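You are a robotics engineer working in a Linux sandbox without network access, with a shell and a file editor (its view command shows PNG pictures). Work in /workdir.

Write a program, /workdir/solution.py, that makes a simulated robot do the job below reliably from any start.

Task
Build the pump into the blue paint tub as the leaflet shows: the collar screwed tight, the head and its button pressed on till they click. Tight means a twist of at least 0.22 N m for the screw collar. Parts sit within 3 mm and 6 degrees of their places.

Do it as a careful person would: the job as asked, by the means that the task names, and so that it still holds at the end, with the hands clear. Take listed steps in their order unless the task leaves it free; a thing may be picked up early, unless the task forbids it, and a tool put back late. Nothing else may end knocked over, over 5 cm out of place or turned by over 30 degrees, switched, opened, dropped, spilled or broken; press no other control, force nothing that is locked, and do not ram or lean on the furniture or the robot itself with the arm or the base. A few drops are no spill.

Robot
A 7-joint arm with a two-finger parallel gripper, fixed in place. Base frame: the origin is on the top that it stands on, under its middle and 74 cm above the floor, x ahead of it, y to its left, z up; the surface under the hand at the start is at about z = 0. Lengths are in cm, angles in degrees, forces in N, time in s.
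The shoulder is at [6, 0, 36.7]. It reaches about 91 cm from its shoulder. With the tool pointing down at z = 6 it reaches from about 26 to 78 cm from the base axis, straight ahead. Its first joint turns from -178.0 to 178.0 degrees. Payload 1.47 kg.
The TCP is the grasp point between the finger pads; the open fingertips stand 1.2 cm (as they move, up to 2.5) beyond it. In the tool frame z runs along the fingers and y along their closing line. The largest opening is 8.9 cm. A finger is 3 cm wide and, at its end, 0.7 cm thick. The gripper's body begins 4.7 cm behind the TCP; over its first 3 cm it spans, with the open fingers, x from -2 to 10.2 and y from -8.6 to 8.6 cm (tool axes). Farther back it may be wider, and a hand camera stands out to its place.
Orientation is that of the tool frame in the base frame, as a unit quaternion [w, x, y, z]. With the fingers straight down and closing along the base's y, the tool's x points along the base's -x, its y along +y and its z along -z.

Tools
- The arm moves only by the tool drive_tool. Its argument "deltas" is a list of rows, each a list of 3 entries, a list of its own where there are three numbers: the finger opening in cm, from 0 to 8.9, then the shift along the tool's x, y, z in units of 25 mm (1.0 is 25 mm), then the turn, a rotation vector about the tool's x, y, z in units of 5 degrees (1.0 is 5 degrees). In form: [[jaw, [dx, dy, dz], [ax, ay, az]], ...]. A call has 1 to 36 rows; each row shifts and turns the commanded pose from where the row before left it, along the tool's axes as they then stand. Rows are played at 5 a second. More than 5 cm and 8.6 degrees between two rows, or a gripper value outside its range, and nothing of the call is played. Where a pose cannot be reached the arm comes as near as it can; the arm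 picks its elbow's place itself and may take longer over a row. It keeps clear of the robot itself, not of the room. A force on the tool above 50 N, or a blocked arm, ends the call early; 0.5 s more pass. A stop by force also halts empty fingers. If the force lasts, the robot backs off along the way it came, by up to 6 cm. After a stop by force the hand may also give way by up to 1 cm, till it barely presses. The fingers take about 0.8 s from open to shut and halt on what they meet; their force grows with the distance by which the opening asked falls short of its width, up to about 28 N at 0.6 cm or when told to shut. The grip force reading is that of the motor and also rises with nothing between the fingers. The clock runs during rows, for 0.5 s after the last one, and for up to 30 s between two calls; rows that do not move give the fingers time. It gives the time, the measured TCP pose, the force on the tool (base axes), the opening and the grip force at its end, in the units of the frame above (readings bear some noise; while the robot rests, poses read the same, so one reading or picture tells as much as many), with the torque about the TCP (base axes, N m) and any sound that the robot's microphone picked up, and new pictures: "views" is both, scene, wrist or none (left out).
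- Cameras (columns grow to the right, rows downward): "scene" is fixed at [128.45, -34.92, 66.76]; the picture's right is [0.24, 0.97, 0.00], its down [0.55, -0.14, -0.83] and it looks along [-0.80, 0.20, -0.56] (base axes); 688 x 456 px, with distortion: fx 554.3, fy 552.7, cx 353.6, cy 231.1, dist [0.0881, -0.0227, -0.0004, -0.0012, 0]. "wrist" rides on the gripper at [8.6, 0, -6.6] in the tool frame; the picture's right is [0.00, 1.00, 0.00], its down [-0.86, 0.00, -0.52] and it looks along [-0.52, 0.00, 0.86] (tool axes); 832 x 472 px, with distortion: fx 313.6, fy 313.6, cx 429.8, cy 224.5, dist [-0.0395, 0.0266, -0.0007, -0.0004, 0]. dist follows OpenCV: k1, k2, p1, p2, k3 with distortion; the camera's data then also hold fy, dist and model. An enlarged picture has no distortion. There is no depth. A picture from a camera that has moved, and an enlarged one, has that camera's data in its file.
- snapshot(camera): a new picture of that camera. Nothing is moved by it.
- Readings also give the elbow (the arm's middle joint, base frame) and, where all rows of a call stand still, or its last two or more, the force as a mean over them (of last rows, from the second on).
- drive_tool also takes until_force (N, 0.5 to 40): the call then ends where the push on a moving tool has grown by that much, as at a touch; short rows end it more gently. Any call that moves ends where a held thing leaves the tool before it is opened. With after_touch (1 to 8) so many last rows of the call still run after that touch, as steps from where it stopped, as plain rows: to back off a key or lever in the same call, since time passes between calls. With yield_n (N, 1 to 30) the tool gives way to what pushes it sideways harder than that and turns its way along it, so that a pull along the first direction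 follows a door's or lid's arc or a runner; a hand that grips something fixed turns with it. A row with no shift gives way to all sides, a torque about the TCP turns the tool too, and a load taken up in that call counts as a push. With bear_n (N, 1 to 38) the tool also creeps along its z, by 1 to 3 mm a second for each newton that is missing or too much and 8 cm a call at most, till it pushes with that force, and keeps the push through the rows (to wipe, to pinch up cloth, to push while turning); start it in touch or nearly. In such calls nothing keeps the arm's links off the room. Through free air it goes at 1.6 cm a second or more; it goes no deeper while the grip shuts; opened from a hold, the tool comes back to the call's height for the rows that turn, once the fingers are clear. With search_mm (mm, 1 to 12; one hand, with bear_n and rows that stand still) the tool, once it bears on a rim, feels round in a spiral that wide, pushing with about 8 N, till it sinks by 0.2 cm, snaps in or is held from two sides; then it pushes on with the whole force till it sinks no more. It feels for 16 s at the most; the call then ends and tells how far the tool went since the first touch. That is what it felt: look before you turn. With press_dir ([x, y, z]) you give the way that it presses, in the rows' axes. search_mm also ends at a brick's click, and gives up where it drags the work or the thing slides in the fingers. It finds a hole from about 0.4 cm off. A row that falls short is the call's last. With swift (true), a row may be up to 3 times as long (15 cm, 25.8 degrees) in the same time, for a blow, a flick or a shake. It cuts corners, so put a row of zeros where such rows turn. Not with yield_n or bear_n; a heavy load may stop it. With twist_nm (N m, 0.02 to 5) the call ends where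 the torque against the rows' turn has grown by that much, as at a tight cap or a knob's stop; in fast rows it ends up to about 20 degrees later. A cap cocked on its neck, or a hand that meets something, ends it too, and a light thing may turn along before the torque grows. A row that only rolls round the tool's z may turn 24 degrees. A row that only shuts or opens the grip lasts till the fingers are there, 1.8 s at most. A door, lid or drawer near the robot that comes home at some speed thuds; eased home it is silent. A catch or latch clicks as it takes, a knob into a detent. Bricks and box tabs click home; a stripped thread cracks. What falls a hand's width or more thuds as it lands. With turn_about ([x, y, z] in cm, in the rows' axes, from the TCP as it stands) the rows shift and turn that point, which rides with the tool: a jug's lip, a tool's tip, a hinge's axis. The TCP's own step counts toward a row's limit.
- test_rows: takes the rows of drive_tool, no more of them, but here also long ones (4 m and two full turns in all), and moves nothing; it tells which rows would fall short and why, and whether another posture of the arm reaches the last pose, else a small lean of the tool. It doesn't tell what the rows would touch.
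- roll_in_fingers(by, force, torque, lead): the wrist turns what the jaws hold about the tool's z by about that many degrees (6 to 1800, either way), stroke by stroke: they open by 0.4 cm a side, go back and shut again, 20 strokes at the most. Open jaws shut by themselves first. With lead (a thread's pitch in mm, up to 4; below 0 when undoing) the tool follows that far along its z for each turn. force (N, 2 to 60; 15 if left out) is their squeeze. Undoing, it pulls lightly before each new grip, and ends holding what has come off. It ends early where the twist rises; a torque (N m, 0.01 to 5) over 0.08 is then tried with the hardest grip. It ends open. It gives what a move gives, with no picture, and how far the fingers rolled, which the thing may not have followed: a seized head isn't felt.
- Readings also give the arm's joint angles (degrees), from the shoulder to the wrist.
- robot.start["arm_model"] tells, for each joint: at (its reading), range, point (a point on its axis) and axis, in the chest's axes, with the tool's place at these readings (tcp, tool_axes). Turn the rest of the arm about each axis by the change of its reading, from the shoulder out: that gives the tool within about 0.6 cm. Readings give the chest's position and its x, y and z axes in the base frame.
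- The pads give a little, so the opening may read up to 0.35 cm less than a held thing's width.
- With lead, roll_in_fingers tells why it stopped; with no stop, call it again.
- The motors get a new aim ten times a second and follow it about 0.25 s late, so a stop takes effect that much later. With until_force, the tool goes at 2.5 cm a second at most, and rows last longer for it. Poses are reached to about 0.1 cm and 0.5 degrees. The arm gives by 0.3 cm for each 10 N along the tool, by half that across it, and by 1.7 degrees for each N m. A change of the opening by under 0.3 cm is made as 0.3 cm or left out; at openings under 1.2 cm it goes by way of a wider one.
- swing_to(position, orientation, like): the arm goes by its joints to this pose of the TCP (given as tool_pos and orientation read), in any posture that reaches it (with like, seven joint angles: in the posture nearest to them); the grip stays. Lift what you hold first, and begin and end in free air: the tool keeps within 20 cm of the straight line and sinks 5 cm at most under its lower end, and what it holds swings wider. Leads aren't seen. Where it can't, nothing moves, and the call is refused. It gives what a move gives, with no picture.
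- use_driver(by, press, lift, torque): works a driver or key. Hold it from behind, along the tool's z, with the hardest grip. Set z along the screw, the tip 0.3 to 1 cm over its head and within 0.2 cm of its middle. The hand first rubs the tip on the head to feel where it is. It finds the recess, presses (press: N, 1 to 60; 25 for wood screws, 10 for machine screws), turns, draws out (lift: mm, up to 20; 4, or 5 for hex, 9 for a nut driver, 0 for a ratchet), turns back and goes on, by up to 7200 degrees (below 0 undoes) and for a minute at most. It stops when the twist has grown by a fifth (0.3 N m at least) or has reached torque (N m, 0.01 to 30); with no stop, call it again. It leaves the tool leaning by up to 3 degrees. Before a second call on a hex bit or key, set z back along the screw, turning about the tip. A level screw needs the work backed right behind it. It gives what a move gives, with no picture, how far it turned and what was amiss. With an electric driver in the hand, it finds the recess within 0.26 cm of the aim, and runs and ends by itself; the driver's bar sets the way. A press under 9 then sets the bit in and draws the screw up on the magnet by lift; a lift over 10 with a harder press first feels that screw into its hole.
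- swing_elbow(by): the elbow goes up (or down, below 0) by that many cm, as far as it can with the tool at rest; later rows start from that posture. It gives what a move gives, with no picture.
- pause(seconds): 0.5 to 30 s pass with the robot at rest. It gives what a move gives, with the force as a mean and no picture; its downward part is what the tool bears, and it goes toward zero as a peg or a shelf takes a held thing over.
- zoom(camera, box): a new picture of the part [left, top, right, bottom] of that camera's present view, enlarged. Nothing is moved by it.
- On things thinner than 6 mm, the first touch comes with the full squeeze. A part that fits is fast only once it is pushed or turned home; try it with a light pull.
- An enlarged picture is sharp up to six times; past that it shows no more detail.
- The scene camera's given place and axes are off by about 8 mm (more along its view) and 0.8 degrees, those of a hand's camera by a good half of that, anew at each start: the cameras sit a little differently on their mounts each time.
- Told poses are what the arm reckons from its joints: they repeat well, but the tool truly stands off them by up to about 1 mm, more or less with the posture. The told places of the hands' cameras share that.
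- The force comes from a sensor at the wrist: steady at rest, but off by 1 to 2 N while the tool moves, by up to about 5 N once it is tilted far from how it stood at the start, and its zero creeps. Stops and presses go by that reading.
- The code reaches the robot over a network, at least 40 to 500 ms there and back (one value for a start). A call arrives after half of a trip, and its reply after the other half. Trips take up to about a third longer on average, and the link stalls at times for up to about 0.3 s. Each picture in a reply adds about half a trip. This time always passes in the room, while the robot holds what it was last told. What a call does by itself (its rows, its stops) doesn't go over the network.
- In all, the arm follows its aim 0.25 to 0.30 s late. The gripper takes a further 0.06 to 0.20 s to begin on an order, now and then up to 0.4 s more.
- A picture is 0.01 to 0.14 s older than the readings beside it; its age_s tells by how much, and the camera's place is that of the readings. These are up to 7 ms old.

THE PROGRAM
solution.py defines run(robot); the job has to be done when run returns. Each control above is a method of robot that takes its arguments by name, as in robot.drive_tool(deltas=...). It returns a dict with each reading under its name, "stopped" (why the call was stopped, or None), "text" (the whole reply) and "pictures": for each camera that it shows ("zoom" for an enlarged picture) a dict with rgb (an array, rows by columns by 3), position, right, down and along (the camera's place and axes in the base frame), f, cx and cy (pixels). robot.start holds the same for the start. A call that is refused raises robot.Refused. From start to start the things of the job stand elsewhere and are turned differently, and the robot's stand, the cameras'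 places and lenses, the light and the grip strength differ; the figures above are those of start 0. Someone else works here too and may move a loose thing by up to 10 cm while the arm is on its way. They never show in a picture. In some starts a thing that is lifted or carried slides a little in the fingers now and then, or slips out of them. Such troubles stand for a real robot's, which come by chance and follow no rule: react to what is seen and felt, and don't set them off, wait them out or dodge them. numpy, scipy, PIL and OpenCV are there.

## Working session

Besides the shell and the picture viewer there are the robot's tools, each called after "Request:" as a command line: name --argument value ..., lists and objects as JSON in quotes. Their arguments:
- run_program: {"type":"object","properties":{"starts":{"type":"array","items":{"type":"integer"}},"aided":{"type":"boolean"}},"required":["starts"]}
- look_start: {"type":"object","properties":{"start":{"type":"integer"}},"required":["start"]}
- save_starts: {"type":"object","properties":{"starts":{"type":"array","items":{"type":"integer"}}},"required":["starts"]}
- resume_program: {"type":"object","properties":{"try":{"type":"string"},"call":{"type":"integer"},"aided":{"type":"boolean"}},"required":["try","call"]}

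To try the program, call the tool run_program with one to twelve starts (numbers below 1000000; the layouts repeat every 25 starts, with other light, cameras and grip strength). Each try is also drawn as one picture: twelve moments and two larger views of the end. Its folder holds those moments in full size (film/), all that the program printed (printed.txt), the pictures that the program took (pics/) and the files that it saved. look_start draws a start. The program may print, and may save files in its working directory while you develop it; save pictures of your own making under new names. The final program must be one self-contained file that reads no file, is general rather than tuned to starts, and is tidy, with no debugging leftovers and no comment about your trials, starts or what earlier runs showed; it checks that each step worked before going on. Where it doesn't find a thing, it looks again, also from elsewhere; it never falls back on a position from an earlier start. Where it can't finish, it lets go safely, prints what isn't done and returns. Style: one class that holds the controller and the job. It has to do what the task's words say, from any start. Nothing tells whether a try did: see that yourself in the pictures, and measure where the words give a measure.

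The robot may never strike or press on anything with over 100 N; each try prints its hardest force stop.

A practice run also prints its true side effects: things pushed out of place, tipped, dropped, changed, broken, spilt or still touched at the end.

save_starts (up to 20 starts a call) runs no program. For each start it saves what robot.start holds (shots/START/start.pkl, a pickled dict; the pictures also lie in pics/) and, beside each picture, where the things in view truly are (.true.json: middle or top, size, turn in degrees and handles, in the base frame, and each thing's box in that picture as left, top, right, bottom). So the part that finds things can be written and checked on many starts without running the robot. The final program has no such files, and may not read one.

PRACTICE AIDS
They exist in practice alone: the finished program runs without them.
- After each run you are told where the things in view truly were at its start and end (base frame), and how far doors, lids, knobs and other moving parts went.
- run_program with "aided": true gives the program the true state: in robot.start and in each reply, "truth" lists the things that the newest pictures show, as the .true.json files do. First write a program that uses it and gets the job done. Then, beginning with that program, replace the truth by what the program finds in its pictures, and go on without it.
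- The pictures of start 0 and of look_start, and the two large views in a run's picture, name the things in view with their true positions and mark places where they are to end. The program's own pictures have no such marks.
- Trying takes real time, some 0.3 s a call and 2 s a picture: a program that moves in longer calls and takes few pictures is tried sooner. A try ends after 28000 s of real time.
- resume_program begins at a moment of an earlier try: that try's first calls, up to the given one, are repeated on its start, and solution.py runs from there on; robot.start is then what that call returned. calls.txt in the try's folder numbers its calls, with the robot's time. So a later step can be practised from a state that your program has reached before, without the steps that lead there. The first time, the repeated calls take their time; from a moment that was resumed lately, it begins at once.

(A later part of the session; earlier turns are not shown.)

Request:
run_program --starts '[45,49,46,47,48,70,74,73]' --aided true

```text
start 45: the program ran to its end; ended at 872 s after 508 calls; force stops 0; side effects: none; picture: runs/040_start45/film.png
truly, at the start (base frame, cm): blue paint tub middle [50.0, 7.3, 7.5], turned -145.0 degrees; pump barrel middle [68.2, 14.1, 1.5], turned 61.0 degrees; valve ball middle [57.8, 35.4, 0.7], turned 176.0 degrees; pump spring middle [58.7, -4.0, 2.0], turned 31.0 degrees; pump piston middle [55.7, 20.1, 4.3], turned -11.0 degrees; guide bush middle [43.2, 19.3, 1.0], turned 159.0 degrees; lock sleeve middle [31.5, -14.2, 1.3], turned -24.0 degrees; screw collar middle [49.6, 37.0, 1.5], turned 40.0 degrees; pump head middle [45.0, -15.7, 5.6], turned -43.0 degrees; blue button middle [84.8, 22.1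, 0.9], turned 72.0 degrees
truly, at the end (base frame, cm): blue paint tub middle [50.0, 7.3, 7.5], turned -145.0 degrees; pump barrel middle [50.0, 7.3, 8.5], turned -114.0 degrees; valve ball middle [57.8, 35.4, 0.7], turned 176.0 degrees; pump spring middle [58.7, -4.0, 2.0], turned 31.0 degrees; pump piston middle [55.7, 20.1, 4.3], turned -11.0 degrees; guide bush middle [43.2, 19.3, 1.0], turned 159.0 degrees; lock sleeve middle [31.5, -14.2, 1.3], turned -24.0 degrees; screw collar middle [49.6, 37.0, 1.5], turned 40.0 degrees; pump head middle [45.0, -15.7, 5.6], turned -43.0 degrees; blue button middle [84.8, 22.1, 0.9], turned 72.0 degrees
[105|192|267|v10] setback: the barrel is not seen in its place
[187|322|384|v14] setback: the barrel was not found
[251|431|478|v15] setback: the barrel was not found
[316|540|570|v16] setback: the barrel was not found
[379|648|661|v17] setback: the barrel was not found
[443|760|757|v18] setback: the barrel was not found
[506|872|849|v19] setback: the barrel was not found
[506|872|849|v19] ['the barrel is not built in', 'the ball is not built in', 'the spring is not built in', 'the piston is not built in', 'the bush is not built in', 'the collar is not built in', 'the sleeve is not built in', 'the head is not built in', 'the button is not built in']

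start 49: the program ran to its end; ended at 957 s after 604 calls; force stops 0; side effects: none; picture: runs/040_start49/film.png
truly, at the start (base frame, cm): blue paint tub middle [42.4, -14.0, 7.5], turned 64.0 degrees; pump barrel middle [29.8, 6.0, 1.8], turned -76.0 degrees; valve ball middle [65.8, -7.4, 0.7], turned 105.0 degrees; pump spring middle [52.2, -23.7, 2.0], turned 129.0 degrees; pump piston middle [58.5, -19.4, 4.3], turned -3.0 degrees; guide bush middle [65.2, -17.6, 1.4], turned -91.0 degrees; lock sleeve middle [59.2, -41.0, 1.3], turned 101.0 degrees; screw collar middle [18.7, 16.4, 1.5], turned -166.0 degrees; pump head middle [76.3, -16.9, 5.6], turned 57.0 degrees; blue button middle [51.9, -2.8, 0.9], turned 4.0 degrees
truly, at the end (base frame, cm): blue paint tub middle [42.5, -14.0, 7.5], turned 55.0 degrees; lock sleeve middle [42.7, -14.1, 17.9], turned 69.0 degrees; screw collar middle [42.5, -14.0, 15.1], turned -92.0 degrees; pump head middle [45.2, -16.0, 21.3], turned 54.0 degrees; blue button middle [42.7, -14.1, 23.4], turned -73.0 degrees; well rack middle [38.2, 5.7, 2.4], turned -45.0 degrees
[603|957|1520|v62] DONE

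start 46: the program ran to its end; ended at 762 s after 575 calls; force stops 1, the hardest at 50 N; side effects: none; picture: runs/040_start46/film.png
truly, at the start (base frame, cm): blue paint tub middle [42.0, 20.6, 7.5], turned -73.0 degrees; pump barrel middle [56.8, 43.9, 1.5], turned -85.0 degrees; valve ball middle [15.1, 29.1, 0.7], turned 49.0 degrees; pump spring middle [55.4, 26.5, 2.0], turned -44.0 degrees; pump piston middle [56.0, 33.2, 4.3], turned -35.0 degrees; guide bush middle [74.0, 3.9, 1.0], turned -169.0 degrees; lock sleeve middle [52.9, 38.6, 1.3], turned 76.0 degrees; screw collar middle [20.5, 48.6, 1.5], turned 55.0 degrees; pump head middle [71.7, 42.7, 5.6], turned 90.0 degrees; blue button middle [45.7, 42.3, 0.9], turned 59.0 degrees; well rack middle [28.0, 31.0, 2.4], turned 0.0 degrees; leaflet middle [48.0, 57.7, 13.3], turned 0.0 degrees
truly, at the end (base frame, cm): blue paint tub middle [41.9, 20.8, 7.5], turned -80.0 degrees; lock sleeve middle [42.0, 20.9, 17.9], turned 46.0 degrees; screw collar middle [41.9, 20.8, 15.1], turned 131.0 degrees; pump head middle [38.9, 20.4, 21.3], turned -79.0 degrees; blue button middle [42.0, 20.9, 23.4], turned -4.0 degrees; well rack middle [28.0, 31.0, 2.4], turned 0.0 degrees
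[373|540|827|v43] setback: the sleeve is no longer where it was
[575|762|1271|v64] DONE

start 47: the program ran to its end; ended at 975 s after 595 calls; force stops 0; side effects: none; picture: runs/040_start47/film.png
truly, at the start (base frame, cm): blue paint tub middle [43.0, 35.2, 7.5], turned 66.0 degrees; pump barrel middle [23.4, 27.9, 2.3], turned -55.0 degrees; valve ball middle [35.2, 19.3, 0.7], turned -86.0 degrees; pump spring middle [44.7, 20.0, 2.0], turned -20.0 degrees; pump piston middle [42.3, 11.0, 4.3], turned 146.0 degrees; guide bush middle [62.5, 32.3, 1.4], turned 93.0 degrees; lock sleeve middle [73.8, 31.5, 1.3], turned 99.0 degrees; screw collar middle [9.0, 42.2, 1.5], turned 82.0 degrees; pump head middle [65.1, 26.8, 5.6], turned 93.0 degrees; blue button middle [13.3, 34.5, 0.9], turned -7.0 degrees
truly, at the end (base frame, cm): blue paint tub middle [43.0, 35.2, 7.5], turned 66.0 degrees; pump barrel middle [58.8, -7.0, 1.5], turned -30.0 degrees; valve ball middle [35.2, 19.3, 0.7], turned -86.0 degrees; pump spring middle [44.7, 20.0, 2.0], turned -20.0 degrees; pump piston middle [42.3, 11.0, 4.3], turned 146.0 degrees; guide bush middle [62.5, 32.3, 1.4], turned 93.0 degrees; lock sleeve middle [73.8, 31.5, 1.3], turned 99.0 degrees; screw collar middle [9.0, 42.2, 1.5], turned 82.0 degrees; pump head middle [65.1, 26.8, 5.6], turned 93.0 degrees; peg rack middle [62.3, 18.6, 2.7], turned 3.0 degrees
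[144|253|341|v10] setback: the barrel was not found
[218|370|456|v15] setback: the barrel was not found
[292|492|576|v20] setback: the barrel was not found
[366|611|690|v25] setback: the barrel was not found
[440|730|812|v30] setback: the barrel was not found
[514|853|933|v35] setback: the barrel was not found
[588|974|1052|v40] setback: the barrel was not found
[588|974|1052|v40] ['the barrel is not built in', 'the ball is not built in', 'the spring is not built in', 'the piston is not built in', 'the bush is not built in', 'the collar is not built in', 'the sleeve is not built in', 'the head is not built in', 'the button is not built in']

start 48: the program ran to its end; ended at 801 s after 591 calls; force stops 0; side effects: none; picture: runs/040_start48/film.png
truly, at the start (base frame, cm): blue paint tub middle [43.3, 24.7, 7.5], turned 119.0 degrees; pump barrel middle [58.2, 41.5, 1.5], turned -120.0 degrees; valve ball middle [54.4, 4.9, 0.7], turned 16.0 degrees; pump spring middle [23.6, -4.1, 2.0], turned -63.0 degrees; pump piston middle [72.7, 12.6, 4.3], turned -80.0 degrees; guide bush middle [26.0, -14.7, 1.0], turned 50.0 degrees; lock sleeve middle [29.8, 17.0, 1.3], turned -84.0 degrees; screw collar middle [80.2, 29.7, 1.5], turned -105.0 degrees; pump head middle [48.0, -14.5, 5.6], turned -45.0 degrees; blue button middle [51.8, 13.1, 0.9], turned -55.0 degrees; peg rack middle [44.7, -6.5, 2.7], turned -135.0 degrees
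truly, at the end (base frame, cm): blue paint tub middle [43.3, 24.6, 7.5], turned 117.0 degrees; lock sleeve middle [43.4, 24.7, 17.9], turned -103.0 degrees; screw collar middle [43.3, 24.6, 15.1], turned 125.0 degrees; pump head middle [46.2, 26.2, 21.3], turned 118.0 degrees; blue button middle [43.4, 24.7, 23.4], turned 5.0 degrees
[232|307|413|v31] setback: the bush slipped in the fingers or out of them
[591|801|1357|v65] DONE

start 70: the program ran to its end; ended at 982 s after 619 calls; force stops 0; side effects: none; picture: runs/040_start70/film.png
truly, at the start (base frame, cm): blue paint tub middle [50.0, 7.3, 7.5], turned -145.0 degrees; pump barrel middle [68.2, 14.1, 1.5], turned 61.0 degrees; valve ball middle [57.8, 35.4, 0.7], turned 176.0 degrees; pump spring middle [58.7, -4.0, 2.0], turned 31.0 degrees; pump piston middle [55.7, 20.1, 4.3], turned -11.0 degrees; guide bush middle [43.2, 19.3, 1.0], turned 159.0 degrees; lock sleeve middle [31.5, -14.2, 1.3], turned -24.0 degrees; screw collar middle [49.6, 37.0, 1.5], turned 40.0 degrees; pump head middle [45.0, -15.7, 5.6], turned -43.0 degrees; blue button middle [84.8, 22.1, 0.9], turned 72.0 degrees
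truly, at the end (base frame, cm): blue paint tub middle [49.9, 7.2, 7.5], turned -153.0 degrees; lock sleeve middle [50.0, 7.3, 17.9], turned 95.0 degrees; screw collar middle [49.9, 7.2, 15.1], turned -110.0 degrees; pump head middle [48.6, 10.1, 21.3], turned -154.0 degrees; blue button middle [50.0, 7.3, 23.4], turned 178.0 degrees; peg rack middle [41.4, -7.8, 2.7], turned -133.0 degrees; leaflet middle [74.0, -7.6, 13.3], turned -135.0 degrees
[527|858|1245|v60] setback: the button is not between the fingers as it should be
[617|981|1512|v68] DONE

start 74: the program ran to its end; ended at 666 s after 342 calls; force stops 0; side effects: none; picture: runs/040_start74/film.png
truly, at the start (base frame, cm): blue paint tub middle [42.4, -14.0, 7.5], turned 64.0 degrees; pump barrel middle [29.8, 6.0, 1.8], turned -76.0 degrees; valve ball middle [65.8, -7.4, 0.7], turned 105.0 degrees; pump spring middle [52.2, -23.7, 2.0], turned 129.0 degrees; pump piston middle [58.5, -19.4, 4.3], turned -3.0 degrees; guide bush middle [65.2, -17.6, 1.4], turned -91.0 degrees; lock sleeve middle [59.2, -41.0, 1.3], turned 101.0 degrees; screw collar middle [18.7, 16.4, 1.5], turned -166.0 degrees; pump head middle [76.3, -16.9, 5.6], turned 57.0 degrees; blue button middle [51.9, -2.8, 0.9], turned 4.0 degrees; well rack middle [38.2, 5.7, 2.4], turned -45.0 degrees; peg rack middle [69.2, -21.8, 2.7], turned -33.0 degrees; leaflet middle [72.0, 9.2, 13.3], turned -45.0 degrees
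truly, at the end (base frame, cm): blue paint tub middle [42.4, -14.0, 7.5], turned 64.0 degrees; pump barrel middle [42.4, -13.9, 8.5], turned 4.0 degrees; pump piston middle [42.4, -13.9, 16.8], turned -48.0 degrees; guide bush middle [42.4, -13.9, 15.2], turned 61.0 degrees; lock sleeve middle [59.2, -41.0, 1.3], turned 101.0 degrees; screw collar middle [13.6, 15.6, 1.5], turned -169.0 degrees; pump head middle [76.3, -16.9, 5.6], turned 57.0 degrees; blue button middle [51.9, -2.8, 0.9], turned 4.0 degrees; well rack middle [38.2, 5.7, 2.4], turned -45.0 degrees
[296|518|619|v36] setback: the collar is no longer where it was
[304|536|648|v40] setback: the collar can't be gripped where it lies
[311|561|685|v44] setback: the collar can't be gripped where it lies
[318|588|723|v48] setback: the collar can't be gripped where it lies
[325|613|758|v52] setback: the collar can't be gripped where it lies
[332|639|795|v56] setback: the collar can't be gripped where it lies
[339|665|830|v60] setback: the collar can't be gripped where it lies
[339|665|830|v60] ['the collar is not built in', 'the sleeve is not built in', 'the head is not built in', 'the button is not built in']

start 73: the program ran to its end; ended at 791 s after 568 calls; force stops 0; side effects: none; picture: runs/040_start73/film.png
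truly, at the start (base frame, cm): blue paint tub middle [43.3, 24.7, 7.5], turned 119.0 degrees; pump barrel middle [58.2, 41.5, 1.5], turned -120.0 degrees; valve ball middle [54.4, 4.9, 0.7], turned 16.0 degrees; pump spring middle [23.6, -4.1, 2.0], turned -63.0 degrees; pump piston middle [72.7, 12.6, 4.3], turned -80.0 degrees; guide bush middle [26.0, -14.7, 1.0], turned 50.0 degrees; lock sleeve middle [29.8, 17.0, 1.3], turned -84.0 degrees; screw collar middle [80.2, 29.7, 1.5], turned -105.0 degrees; pump head middle [48.0, -14.5, 5.6], turned -45.0 degrees; blue button middle [51.8, 13.1, 0.9], turned -55.0 degrees; peg rack middle [44.7, -6.5, 2.7], turned -135.0 degrees; leaflet middle [79.5, -0.5, 13.3], turned -136.0 degrees
truly, at the end (base frame, cm): blue paint tub middle [43.3, 24.8, 7.5], turned 115.0 degrees; lock sleeve middle [43.4, 24.9, 17.9], turned -102.0 degrees; screw collar middle [43.3, 24.8, 15.1], turned 106.0 degrees; pump head middle [46.2, 26.2, 21.3], turned 114.0 degrees; blue button middle [43.4, 24.9, 23.4], turned 5.0 degrees
[568|791|1319|v60] DONE
```

```bash
cd /workdir/runs; head -60 040_start45/log.txt | cut -c1-220; echo; head -50 040_start47/log.txt | cut -c1-220; echo; grep -n -A32 '== collar' 040_start74/log.txt | head -50 | cut -c1-220
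```

```text
[16|27|26|v1] tuned [0.91 0.74 0.91 0.78 0.91]
   REFUSED swing_to it found no way there; nothing moved [-94. -71.  -3. 141.  -4.  94.   4.] [-79. -75.   0. 149.  -6.  91.  20.] [  7. -18.  44.]
[45|79|155|v1] survey 6 views; mounts [-0.33  0.15 -0.18  0.01  0.32 -0.18] [ 0.2   0.29 -1.32 -0.34  0.01  0.16]
    tub err [-0.17 -0.08  0.04] lean 0/0
[45|79|155|v2] == barrel 263 124
   stack ['scene'] [0. 0.] 0.85 err [-0.17 -0.08  0.04] 
[54|119|187|v3] locate barrel 1.34 ['0.89@85', '0.89@85', '0.39@85'] [62.02 17.42  0.98] err [-0.15 -0.1   0.05] lean 85/85
   plan barrel direct  lean 90 [0.   0.98 9.6 ] 0.5s
[58|129|195|v5] pick barrel sup 0.85 d 0.07 err [-0.14 -0.14 -0.  ] lean 85/85 tool lean 5
   stack ['scene'] [0. 0.] 0.83 err [-0.17 -0.08  0.04] 
   REFUSED swing_to it found no way there; nothing moved [13. 41. -2. 83. -4. 51. 45.] [ -25.   11.   -0.  116.   68.  111. -151.] [48.  7. 44.]
   stack ['wrist', 'scene'] [ 0.   -0.01] 0.79 err [-0.17 -0.09  0.04] 
[79|160|225|v6] held barrel sup ['0.77', '0.53'] err [-0.07 -0.28 -0.08] lean 1/1 slid [-0.08 -0.08 -0.1 ] [0.  0.2 1. ] | tub err [-0.17 -0.09  0.04] lean 0/0
   entry [0. 0.] z 14.17 [ 0.1 -0.4  0.1] None
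   lowered z 7.10 want 7.09 [0.2 0.  0. ] None
   stack ['wrist', 'scene'] [-0.    0.01] 0.81 err [-0.18 -0.08  0.04] 
[92|179|249|v7] seated barrel 0.38/0.22 [-0.16 -0.3   1.52] err [-0.85  0.08 -9.24] lean 3/2
   NOT SEATED 1.52
   stack ['scene'] [0.   0.01] 0.79 err [-0.17 -0.08  0.04] 
[99|186|260|v8] seated barrel 0.43/0.35 [ 0.05 -0.2   1.5 ] err [-0.34  2.4  -8.95] lean 2/32
   NOT SEATED 1.52
   stack ['scene'] [-0.    0.01] 0.83 err [-0.17 -0.08  0.04] 
[105|192|267|v9] seated barrel 0.42/0.54 [ 0.04 -0.18  1.49] err [-0.35  2.4  -8.97] lean 2/32
   NOT SEATED 1.52
[105|192|267|v10] !! setback: the barrel is not seen in its place
[105|192|267|v10] == barrel 263 215
   stack ['scene'] [-0.    0.01] 0.81 err [-0.18 -0.08  0.04] 
[108|192|271|v11] seated barrel 0.46/0.55 [ 0.05 -0.2   1.5 ] err [-0.34  2.39 -8.95] lean 2/32
   NOT SEATED 1.52
   stack ['scene'] [-0.    0.01] 0.80 err [-0.17 -0.08  0.04] 
[114|199|279|v12] seated barrel 0.44/0.45 [ 0.05 -0.24  1.51] err [-0.34  2.38 -8.95] lean 3/32
   NOT SEATED 1.52
   stack ['scene'] [-0.    0.01] 0.80 err [-0.17 -0.08  0.04] 
[120|205|287|v13] seated barrel 0.44/0.55 [ 0.06 -0.21  1.51] err [-0.33  2.39 -8.95] lean 2/32
   NOT SEATED 1.52
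[187|322|384|v14] !! setback: the barrel was not found
[187|322|384|v14] == barrel 389 338
   stack ['scene'] [-0.  0.] 0.66 err [-0.17 -0.09  0.04] 
[251|431|478|v15] !! setback: the barrel was not found
[251|431|478|v15] == barrel 389 201
   stack ['scene'] [-0.  0.] 0.67 err [-0.17 -0.09  0.04] 
[316|540|570|v16] !! setback: the barrel was not found
[316|540|570|v16] == barrel 389 219
   stack ['scene'] [-0.  0.] 0.67 err [-0.17 -0.09  0.04] 
[379|648|661|v17] !! setback: the barrel was not found
[379|648|661|v17] == barrel 389 272
   stack ['scene'] [-0.  0.] 0.66 err [-0.17 -0.09  0.04] 
[443|760|757|v18] !! setback: the barrel was not found
[443|760|757|v18] == barrel 389 272
   stack ['scene'] [-0.  0.] 0.67 err [-0.17 -0.09  0.04] 
[506|872|849|v19] !! setback: the barrel was not found
[506|872|849|v19] !! ['the barrel is not built in', 'the ball is not built in', 'the spring is not built in', 'the piston is not built in', 'the bush is not built in', 'the collar is not built in', 'the sleeve is not bui

[19|25|24|v1] tuned [0.91 0.84 0.91 0.81 0.95]
[40|54|152|v1] survey 6 views; mounts [ 0.08 -0.35 -0.24  0.11  0.34 -0.12] [ 0.21 -0.2  -1.37 -0.13  0.04  0.25]
    tub err [-0.08 -0.03  0.01] lean 0/0
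[40|54|152|v2] == barrel 262 246
   stack ['scene'] [0. 0.] 0.80 err [-0.07 -0.03  0.01] 
[47|94|184|v3] locate barrel 1.24 ['0.81@90', '0.81@90', '0.36@90'] [29.08 31.79  2.32] err [-0.05 -0.04 -0.04] lean 90/90
   plan barrel direct  NONE 0.3s
   plan barrel REGRASP  lean 110 [ 0.    1.59 10.99] 2.3s
[51|103|194|v5] pick barrel sup 0.81 d 0.01 err [-0.06 -0.03 -0.03] lean 90/90 tool lean 20
[73|140|232|v6] locate barrel 0.83 ['0.53@91', '0.53@91', '0.16@86'] [62.3  -0.82  2.12] err [-0.01  0.18  0.56] lean 91/91
[79|148|241|v7] locate barrel 0.84 ['0.49@91', '0.49@91', '0.14@86'] [62.33 -0.76  2.16] err [0.02 0.24 0.58] lean 91/91
[99|180|273|v8] locate barrel 0.87 ['0.52@91', '0.52@91'] [62.47 -0.82  2.15] err [0.16 0.18 0.58] lean 91/91
   REFUSED swing_to it found no way there; nothing moved [-30.  -3.  -7. 105.  -3.  80. -52.] [-78. -38.  -0. 117.  14.  92. -57.] [ 18. -27.  55.]
[144|253|341|v9] locate barrel 0.91 ['0.57@91', '0.56@91'] [62.55 -0.94  2.17] err [0.26 0.05 0.58] lean 91/91
[144|253|341|v10] !! setback: the barrel was not found
[144|253|341|v10] == barrel 454 229
   stack ['scene'] [0. 0.] 0.79 err [-0.07 -0.03  0.01] 
[151|266|357|v11] locate barrel 0.82 ['0.61@89', '0.50@91'] [62.41 -0.87  1.75] err [0.11 0.12 0.37] lean 89/91
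[157|274|367|v12] locate barrel 0.85 ['0.60@91', '0.60@91', '0.60@91'] [62.46 -0.85  2.23] err [0.15 0.15 0.61] lean 91/91
[173|298|388|v13] locate barrel 0.76 ['0.61@89', '0.61@89'] [62.37 -0.93  1.74] err [0.08 0.07 0.35] lean 89/91
   REFUSED swing_to it found no way there; nothing moved [-30.  -4.  -7. 106.  -2.  80. -52.] [-78. -38.  -0. 117.  14.  92. -57.] [ 18. -27.  55.]
[218|370|456|v14] locate barrel 0.90 ['0.62@91', '0.60@91', '0.62@91'] [62.56 -0.93  2.18] err [0.26 0.07 0.59] lean 91/91
[218|370|456|v15] !! setback: the barrel was not found
[218|370|456|v15] == barrel 454 418
   stack ['scene'] [0. 0.] 0.79 err [-0.07 -0.03  0.01] 
[225|383|474|v16] locate barrel 0.84 ['0.56@91', '0.54@91', '0.54@91'] [62.44 -0.82  2.17] err [0.14 0.18 0.59] lean 91/91
[231|392|483|v17] locate barrel 0.83 ['0.58@91', '0.56@91'] [62.45 -0.82  2.25] err [0.15 0.18 0.62] lean 91/91
[247|417|508|v18] locate barrel 0.77 ['0.59@91', '0.58@91', '0.59@91'] [62.47 -0.79  2.19] err [0.18 0.21 0.59] lean 91/91
   REFUSED swing_to it found no way there; nothing moved [-31.  -4.  -6. 106.  -2.  80. -52.] [-78. -38.  -0. 117.  14.  92. -57.] [ 18. -27.  55.]
[292|492|576|v19] locate barrel 0.90 ['0.49@91', '0.49@91'] [62.56 -0.92  2.16] err [0.25 0.08 0.58] lean 91/91
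[292|492|576|v20] !! setback: the barrel was not found
[292|492|576|v20] == barrel 454 280
   stack ['scene'] [0. 0.] 0.80 err [-0.07 -0.03  0.01] 
[299|505|591|v21] locate barrel 0.83 ['0.54@91', '0.54@91', '0.54@91'] [62.44 -0.82  2.23] err [0.13 0.18 0.61] lean 91/91
[305|513|600|v22] locate barrel 0.84 ['0.55@91', '0.54@91'] [62.46 -0.82  2.19] err [0.15 0.18 0.6 ] lean 91/91
[321|537|624|v23] locate barrel 0.81 ['0.59@91', '0.59@91'] [62.45 -0.78  2.23] err [0.16 0.22 0.62] lean 91/91
   REFUSED swing_to it found no way there; nothing moved [-32.  -3.  -6. 105.  -2.  80. -52.] [-78. -38.  -0. 117.  14.  92. -57.] [ 18. -27.  55.]
[366|611|690|v24] locate barrel 0.89 ['0.56@91'] [62.55 -0.93  2.18] err [0.24 0.07 0.59] lean 91/91
[366|611|690|v25] !! setback: the barrel was not found
[366|611|690|v25] == barrel 454 418
   stack ['scene'] [0. 0.] 0.79 err [-0.07 -0.03  0.01] 
[373|622|705|v26] locate barrel 0.84 ['0.59@89', '0.50@91', '0.50@91'] [62.4  -0.85  1.86] err [0.1  0.15 0.42] lean 89/91
[379|631|718|v27] locate barrel 0.83 ['0.54@91', '0.52@91', '0.51@91'] [62.45 -0.83  2.23] err [0.15 0.17 0.61] lean 91/91
[395|655|743|v28] locate barrel 0.77 ['0.55@91', '0.54@91'] [62.46 -0.81  2.18] err [0.16 0.19 0.59] lean 91/91
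   REFUSED swing_to it found no way there; nothing moved [-30.  -4.  -8. 106.  -3.  80. -51.] [-78. -38.  -0. 117.  14.  92. -57.] [ 18. -27.  55.]
[440|730|812|v29] locate barrel 0.88 ['0.50@91', '0.49@91', '0.49@91'] [62.56 -0.94  2.15] err [0.24 0.06 0.57] lean 91/91
[440|730|812|v30] !! setback: the barrel was not found
[440|730|812|v30] == barrel 454 230
   stack ['scene'] [0. 0.] 0.80 err [-0.07 -0.03  0.01] 
[447|744|828|v31] locate barrel 0.83 ['0.59@90', '0.49@91'] [62.39 -0.92  1.85] err [0.09 0.08 0.4 ] lean 90/91

69:[284|497|601|v32] == collar 276 231
70-   stack ['scene'] [ 0.01 -0.  ] 0.67 err [ 0.16  0.   -0.16] 
71-[292|511|613|v33] locate collar 1.44 ['0.85@0', '0.56@180', '0.32@90'] [18.79 16.48 -0.07] err [ 0.09  0.08 -0.07] lean 0/0
72-   plan collar direct  lean 20 [-0.37 -0.1   3.43] 0.4s
73-[296|518|619|v35] pick collar sup 0.15 d 0.14 err [ 5.12  0.76 -0.05] lean 0/0 tool lean 20
74-[296|518|619|v36] !! setback: the collar is no longer where it was
75:[297|523|622|v36] == collar 276 231
76-   stack ['scene'] [0. 0.] 0.66 err [ 0.15  0.01 -0.16] 
77-[304|536|635|v37] locate collar 0.78 ['0.75@0', '0.74@0', '0.60@180'] [13.64 15.66 -0.02] err [ 0.04  0.06 -0.02] lean 0/0
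78-   plan collar direct  NONE 0.2s
79-   plan collar REGRASP  NONE 0.3s
80-   plan collar direct cramped NONE 1.3s
81-   plan collar REGRASP cramped NONE 1.5s
82-   SHOVE collar None 10s
83-[304|536|648|v40] !! setback: the collar can't be gripped where it lies
84:[304|536|648|v40] == collar 276 246
85-   stack ['scene'] [0. 0.] 0.64 err [ 0.15  0.01 -0.16] 
86-[311|561|670|v41] locate collar 1.19 ['0.78@0', '0.58@180', '0.33@92'] [13.61 15.66  0.  ] err [0.01 0.06 0.  ] lean 0/0
87-   plan collar direct  NONE 0.2s
88-   plan collar REGRASP  NONE 0.3s
89-   plan collar direct cramped NONE 1.4s
90-   plan collar REGRASP cramped NONE 1.8s
91-   SHOVE collar None 11s
92-[311|561|685|v44] !! setback: the collar can't be gripped where it lies
93:[311|561|685|v44] == collar 276 252
94-   stack ['scene'] [ 0. -0.] 0.66 err [ 0.15  0.01 -0.16] 
95-[318|588|710|v45] locate collar 1.17 ['0.81@0', '0.59@180', '0.34@90'] [13.62 15.67 -0.01] err [ 0.02  0.07 -0.01] lean 0/0
96-   plan collar direct  NONE 0.2s
97-   plan collar REGRASP  NONE 0.3s
98-   plan collar direct cramped NONE 1.3s
99-   plan collar REGRASP cramped NONE 1.4s
100-   SHOVE collar None 9s
101-[318|588|723|v48] !! setback: the collar can't be gripped where it lies
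102:[318|588|723|v48] == collar 276 252
103-   stack ['scene'] [0. 0.] 0.66 err [ 0.15  0.01 -0.16] 
104-[325|613|744|v49] locate collar 1.16 ['0.81@0', '0.61@180', '0.35@89'] [13.63 15.67 -0.03] err [ 0.03  0.07 -0.03] lean 0/0
105-   plan collar direct  NONE 0.2s
106-   plan collar REGRASP  NONE 0.3s
107-   plan collar direct cramped NONE 1.4s
108-   plan collar REGRASP cramped NONE 1.5s
109-   SHOVE collar None 10s
110-[325|613|758|v52] !! setback: the collar can't be gripped where it lies
111:[325|613|758|v52] == collar 276 252
112-   stack ['scene'] [ 0. -0.] 0.65 err [ 0.15  0.01 -0.16] 
113-[332|639|781|v53] locate collar 1.17 ['0.80@0', '0.58@180', '0.37@89'] [13.6  15.66 -0.01] err [ 0.    0.06 -0.01] lean 0/0
114-   plan collar direct  NONE 0.2s
115-   plan collar REGRASP  NONE 0.3s
116-   plan collar direct cramped NONE 1.4s
117-   plan collar REGRASP cramped NONE 1.6s
118-   SHOVE collar None 11s
```

```bash
cd /workdir; cat dev/p5_spot.py
```

```text
    # Finding things

    @staticmethod
    def tints(view):
        """Each pixel's colour and lightness against those of the table's wood."""
        if "tints" not in view:
            red, green, blue = np.moveaxis(np.log(view["rgb"] + 6), 2, 0)
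            tints = np.stack([red - green - 0.21, blue - green + 0.45, green - np.median(green)], -1)
            for spread in (0.2, 0.1):
                wood = (abs(tints[..., 0]) < 0.6 * spread) & (abs(tints[..., 1]) < spread)
                tints -= np.median(tints[wood], 0) if wood.mean() > 0.03 else 0
            wood &= tints[..., 2] > -0.6
            small = cv2.resize(np.dstack([tints[..., 2] * wood, wood]).astype(np.float32), None, fx=1 / 8, fy=1 / 8,
                               interpolation=cv2.INTER_AREA)
            around = cv2.resize(cv2.GaussianBlur(small, (0, 0), 4), wood.shape[::-1])
            tints[..., 2] -= around[..., 0] / (around[..., 1] + 0.02)
            view["tints"] = cv2.split(tints)
        return view["tints"]

    def likeness(self, view, colour):
        """How much each pixel is of a colour, from 0 to 1."""
        margins = [np.minimum(tint - low, high - tint) for tint, (low, high) in zip(self.tints(view), COLOURS[colour])]
        return np.clip(np.min(margins, 0) / 0.06 + 0.5, 0, 1)

    def ground(self, view):
        if "ground" not in view:
            view["ground"] = np.maximum(self.likeness(view, "wood"), self.likeness(view, "green"))
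        return view["ground"]

    def lowest(self, name, frame):
        return min(moved(frame, self.skin(piece).reshape(-1, 3))[:, 2].min() for piece in SHAPES[name])

    def rests(self, name):
        """The poses in which a thing can rest at the origin, but for a turn about the vertical."""
        frames = [pose(turn=(lean, 0, 0)) for lean in LOOKS[name][2]]
        frames = [raised(frame, -self.lowest(name, frame)) for frame in frames]
        return frames + [pose(ON_PEG * UP, (0, 3, 0))] * (name == "head")

    def spot(self, name, view, known):
        """Likely poses of a thing in one picture, as (score, pose), from its colour and its outline."""
        colour, thickness, _ = LOOKS[name]
        shape = SHAPES[name]
        centre, size = self.middle(shape)
        height, width = view["rgb"].shape[:2]
        scale = self.scale(view, self.cast(view, (width / 2, height / 2), centre[2]))
        shrink = min(1.0, max(9 / thickness, 18 / size) / scale)
        open_ = ~self.silhouette(view, known + view["hand"])
        like = self.likeness(view, colour)
        ground = self.ground(view) * (1 - like)
        layers = np.dstack([like, 1 - 0.5 * ground - 0.5 * (1 - like), like * 0 + 1]) * open_[..., None]
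        layers = cv2.resize(layers, None, fx=shrink, fy=shrink, interpolation=cv2.INTER_AREA)
        small = dict(view, f=view["f"] * shrink, centre=(view["centre"] + 0.5) * shrink - 0.5)
        blur = 0.3 * thickness * scale * shrink
        blob = cv2.GaussianBlur(layers[..., 0], (0, 0), blur)
        blob *= cv2.GaussianBlur(layers[..., 2] - layers[..., 1], (0, 0), 3 * blur) + 0.1
        peaks = np.argwhere((blob == cv2.dilate(blob, np.ones((int(4 * blur) | 1,) * 2))) & (blob > 0.12))
        found = []
        for row, column in sorted(peaks, key=lambda peak: -blob[tuple(peak)])[:6]:
            for rest in self.rests(name):
                def trial(yaw, rest=rest, pixel=(column, row)):
                    return *self.match(shape, spin(yaw) @ rest, small, layers, np.array(pixel)), yaw
                if len(shape) == 1 and abs(rest[2, 2]) > 0.999:
                    found.append(trial(0.0)[:2])
                    continue
                coarse = sorted(map(trial, np.arange(0, 360, 20.0)), key=lambda each: -each[0])
                for best in coarse[:2] if coarse[0][0] > 0.2 else []:
                    for step in (8, 4, 2):
                        pixel = np.round(self.project(small, moved(best[1], centre))[0]).astype(int)
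                        trials = [trial(best[2] + k * step, rest, pixel) for k in (-1, 0, 1)]
                        best = max(trials, key=lambda each: each[0])
                    found.append(best[:2])
        return sorted((each for each in found if each[0] > 0.25), key=lambda each: -each[0])

    def match(self, shape, frame, view, layers, pixel):
        """Slides a shape's silhouette about a pixel to where its colour fills it and the table surrounds it."""
        centre, size = self.middle(shape)
        centre = moved(frame, centre)[0]
        there = self.cast(view, pixel, centre[2])
        if np.hypot(*there[:2]) > 130:
            return 0.0, frame
        frame = pose(there - centre) @ frame
        half = int(1.25 * size * self.scale(view, there)) + 4
        play = half * 2 // 3
        mask = self.silhouette(view, self.placed(shape, frame), (2 * half + 1,) * 2, pixel - half).astype(np.float32)
        band = cv2.dilate(mask, np.ones((7, 7))) - cv2.dilate(mask, np.ones((3, 3)))
        shift = np.float32([[1, 0, half + play - pixel[0]], [0, 1, half + play - pixel[1]]])
        like, other, seen = cv2.split(cv2.warpAffine(layers, shift, (2 * (half + play) + 1,) * 2))

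        def mean(layer, region, least):
            total, count = (cv2.matchTemplate(image, region, cv2.TM_CCORR) for image in (layer, seen))
            return total / np.maximum(count, least * region.sum() + 1e-6)

        score = mean(like, mask, 0.8) + mean(seen - other, band, 0.6) - 1
        best = np.array(np.unravel_index(score.argmax(), score.shape)[::-1])
        return float(score.max()), pose(self.cast(view, pixel + best - play, centre[2]) - there) @ frame

    def grounded(self, name, frame, view):
        """A guess at the table's height, slid along the line of sight onto a rack's plate if one is under it."""
        centre = moved(frame, self.middle(SHAPES[name])[0])[0]
        way = self.lens(view)[:3, 3] - centre
        shift = way * PLATE / way[2]
        racks = [self.things[rack] for rack in RACKS if rack in self.things]
        if name in STEPS and self.lowest(name, frame) < 1 and any(
                np.all(abs((centre + shift - rack[:3, 3]) @ rack[:3, :2]) < [3.5, 11.5]) for rack in racks):
            return pose(shift) @ frame
        return frame

    @staticmethod
    def play_of(name, frame):
        """How far a resting thing's first guess may be off, in its three shifts and three turns."""
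        if name not in STEPS:
            return [1, 1, 0.02, 0, 0, 0 if name == "tub" else 5]
        standing = lean_of(frame) % 179.9 < 0.2 and name != "head"
        if standing:
            return [1, 1, 0.2 if name == "ball" else 0.04, 0, 0, 0]
        return [1, 1, 0.05 if name == "spring" else 0.3, 3, 3, 8]

    def screens(self, *skip):
        return [piece for name in self.things if name not in (*skip, "wall", "column") for piece in self.shape_of(name)]

    def sees(self, view, point, border=3):
        lens = self.lens(view)
        return self.within(view, self.project(view, point), border) & ((point - lens[:3, 3]) @ lens[:3, 2] > 1)

    def doubt(self, name, frame, views):
        """How far a part's surroundings speak against it: neither table nor rack, or for the ball, more steel."""
        radius = self.middle(SHAPES[name])[1] + 1
        ring = self.centre_of(name, frame) * [1, 1, 0] + radius * level(np.arange(0, 360, 10.0))
        screens, shares = self.screens(name, *RACKS) + self.placed(SHAPES[name], frame), [np.ones(4)]
        for view in views:
            open_ = self.sees(view, ring) & ~self.blocked(screens + view["hand"], ring, self.lens(view)[:3, 3])
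            shares.append(self.sample(self.ground(view), self.project(view, ring[None]))[0, open_])
        halos = [self.halo(frame, view) for view in views if name == "ball" and self.sees(view, frame[:3, 3])]
        return max(0.0, 0.9 - np.concatenate(shares).mean()) * (name in STEPS) + 2 * min(halos, default=0.0)

    def halo(self, frame, view):
        """How much steel and how many gleams lie right round the ball's outline, as they do on the spring's coils."""
        centre, eye = self.centre_of("ball", frame), self.lens(view)[:3, 3]
        rings = np.multiply.outer([0.9, 1.0, 1.1, 1.2], level(np.arange(0, 360, 5.0)))
        rings = moved(self.pointing(centre, eye - centre), rings)
        pixels, screens = self.project(view, rings), self.screens("ball", "spring", *RACKS) + view["hand"]
        open_ = cv2.distanceTransform(np.uint8(~self.silhouette(view, screens)), cv2.DIST_L2, 3)
        open_ = self.sample(open_, pixels) > 0.4 * self.scale(view, centre)
        tones = self.sample(view["tone"], pixels)
        gleams = np.linalg.norm(tones - np.roll(tones, 1, 1), axis=2) > 14
        steel = self.sample(self.likeness(view, "steel"), pixels)
        return (steel * open_).mean() + max(0.0, (gleams * open_).mean() - 0.15)

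    def coloured(self, name, frame, views):
        """How much of a part's surface, as far as it would show, has the part's colour in the best of the views."""
        shape, shares = self.placed(SHAPES[name], frame), [0.0]
        rings = self.skin(shape[0])
        points = np.vstack([rings[:-1] + k * (rings[1:] - rings[:-1]) for k in (0.3, 0.5, 0.7)]).reshape(-1, 3)
        for view in views:
            screens = [*shape, *self.screens(name), *view["hand"]]
            shown = self.sees(view, points) & ~self.blocked(screens, points, self.lens(view)[:3, 3])
            like = self.sample(self.likeness(view, LOOKS[name][0]), self.project(view, points[None]))[0, shown]
            shares.append(like.sum() / max(len(like), 20))
        return max(shares)

    def find(self, name, views, hints=()):
        """The likely poses of a thing in some pictures, as (score, pose), best first; hints are poses to try too."""
        known, screens = self.screens(name, *(RACKS if name in STEPS else ())), self.screens(name)
        guesses = [(score, self.grounded(name, frame, view))
                   for view in views for score, frame in self.spot(name, view, known)[:6]]
        found, tried = [], []
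        for score, frame in sorted(guesses + [(0.5, hint) for hint in hints], key=lambda guess: -guess[0]):
            if len(tried) < 8 and all(abs(frame - other).max() > 0.3 for other in tried):
                tried.append(frame)
                showing = [view for view in views if self.sees(view, frame[:3, 3], -30)]
                frame = self.fit(SHAPES[name], frame, showing, self.play_of(name, frame), 0.6, screens)
                shown = self.support(SHAPES[name], frame, showing, screens)
                found.append((0.5 * score + shown - 1.2 * self.doubt(name, frame, showing), frame))
        return sorted(found, key=lambda each: -each[0])

    def pin_down(self, name, frame, view, others):
        """Lays a resting part on a close view, with its depth from other views too; gives its pose and support."""
        shape, screens, play = SHAPES[name], self.screens(name), self.play_of(name, frame)
        best = None, -1.0
        for views in ([view], [view, *others], [view, *others]):
            frame = self.fit(shape, frame, views, play, 0.5, screens)
            frame = raised(frame, max(0.0, -0.1 - self.lowest(name, frame)))
            near = self.fit(shape, frame, [view], np.minimum(play, SLIGHT), 0.2, screens)
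            shown = self.support(shape, near, [view], screens)
            if shown > best[1] - 0.08:
                best = near, shown
        if name == "spring" and best[1] < 0.72:  # its coils can be taken for its ends
            centre, shifts = self.centre_of(name, best[0]), np.linspace(-0.8, 0.8, 5)
            x, y, yaw = grid(shifts, shifts, [0, -7, 7] if play[5] else [0])
            for start in pose(centre + np.c_[x, y, 0 * x], np.outer(yaw, UP)) @ pose(-centre) @ best[0]:
                near = self.fit(shape, start, [view], np.minimum(play, [0.3, 0.3, 0.02, 1, 1, 4]), 0, screens)
                best = max(best, (near, self.support(shape, near, [view], screens)), key=lambda each: each[1])
        return best

    def find_leaflet(self, views, guess, spans):
        """Lays the leaflet's border and its blue prints on the pictures, in ever finer steps; gives score and pose."""
        def face(across, up):
            return np.stack(np.broadcast_arrays(across, -9.65 + 0.498 * up, 0.3 + 0.867 * up), -1).reshape(-1, 3)

        def border(out):
            return np.vstack([face(np.linspace(-19, 19, 8), np.array([[-out], [30.2 + out]])),
                              face(np.array([[-21 - out], [21 + out]]), np.linspace(2, 28, 6))])

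        frames, prints = guess[None], face(np.array([-15.1, 5.2, 13.4, 16.8]), np.array([23.5, 3.5, 4.8, 4.8]))
        for span, step, turn, notch in spans:
            shifts, turns = np.arange(-span, span + 0.01, step), np.arange(-turn, turn + 0.01, notch)
            x, y, yaw = grid(shifts, shifts, turns)
            frames = (frames[:, None] @ pose(np.c_[x, y, 0 * x], np.outer(yaw, UP))).reshape(-1, 4, 4)
            score = np.zeros(len(frames))
            for view in views:
                eye, blur = self.lens(view)[:3, 3], 0.3 * step * self.scale(view, guess[:3, 3] + 13 * UP)
                facing = ((eye - frames[:, :3, 3]) * (frames[:, :3, :3] @ [0, -0.867, 0.498])).sum(1) > 20
                inset = max(0.3, 0.6 * step)
                for colour, points, weight in (("paper", border(-inset), 1), ("paper", border(inset), -1),
                                               ("blue", prints, 0.7 * (step > 0.9))):
                    layer = cv2.GaussianBlur(self.likeness(view, colour), (0, 0), np.clip(blur, 0.5, 12))
                    pixels = self.project(view, moved(frames, points))
                    columns, rows = np.moveaxis(np.clip(pixels, 0, np.array(layer.shape[::-1]) - 1).astype(int), -1, 0)
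                    score += weight * facing * ((layer[rows, columns] - 0.5) * self.within(view, pixels)).mean(1)
            frames, best = frames[np.argsort(-score)[:6]], score.max()
        return best, frames[0]
```

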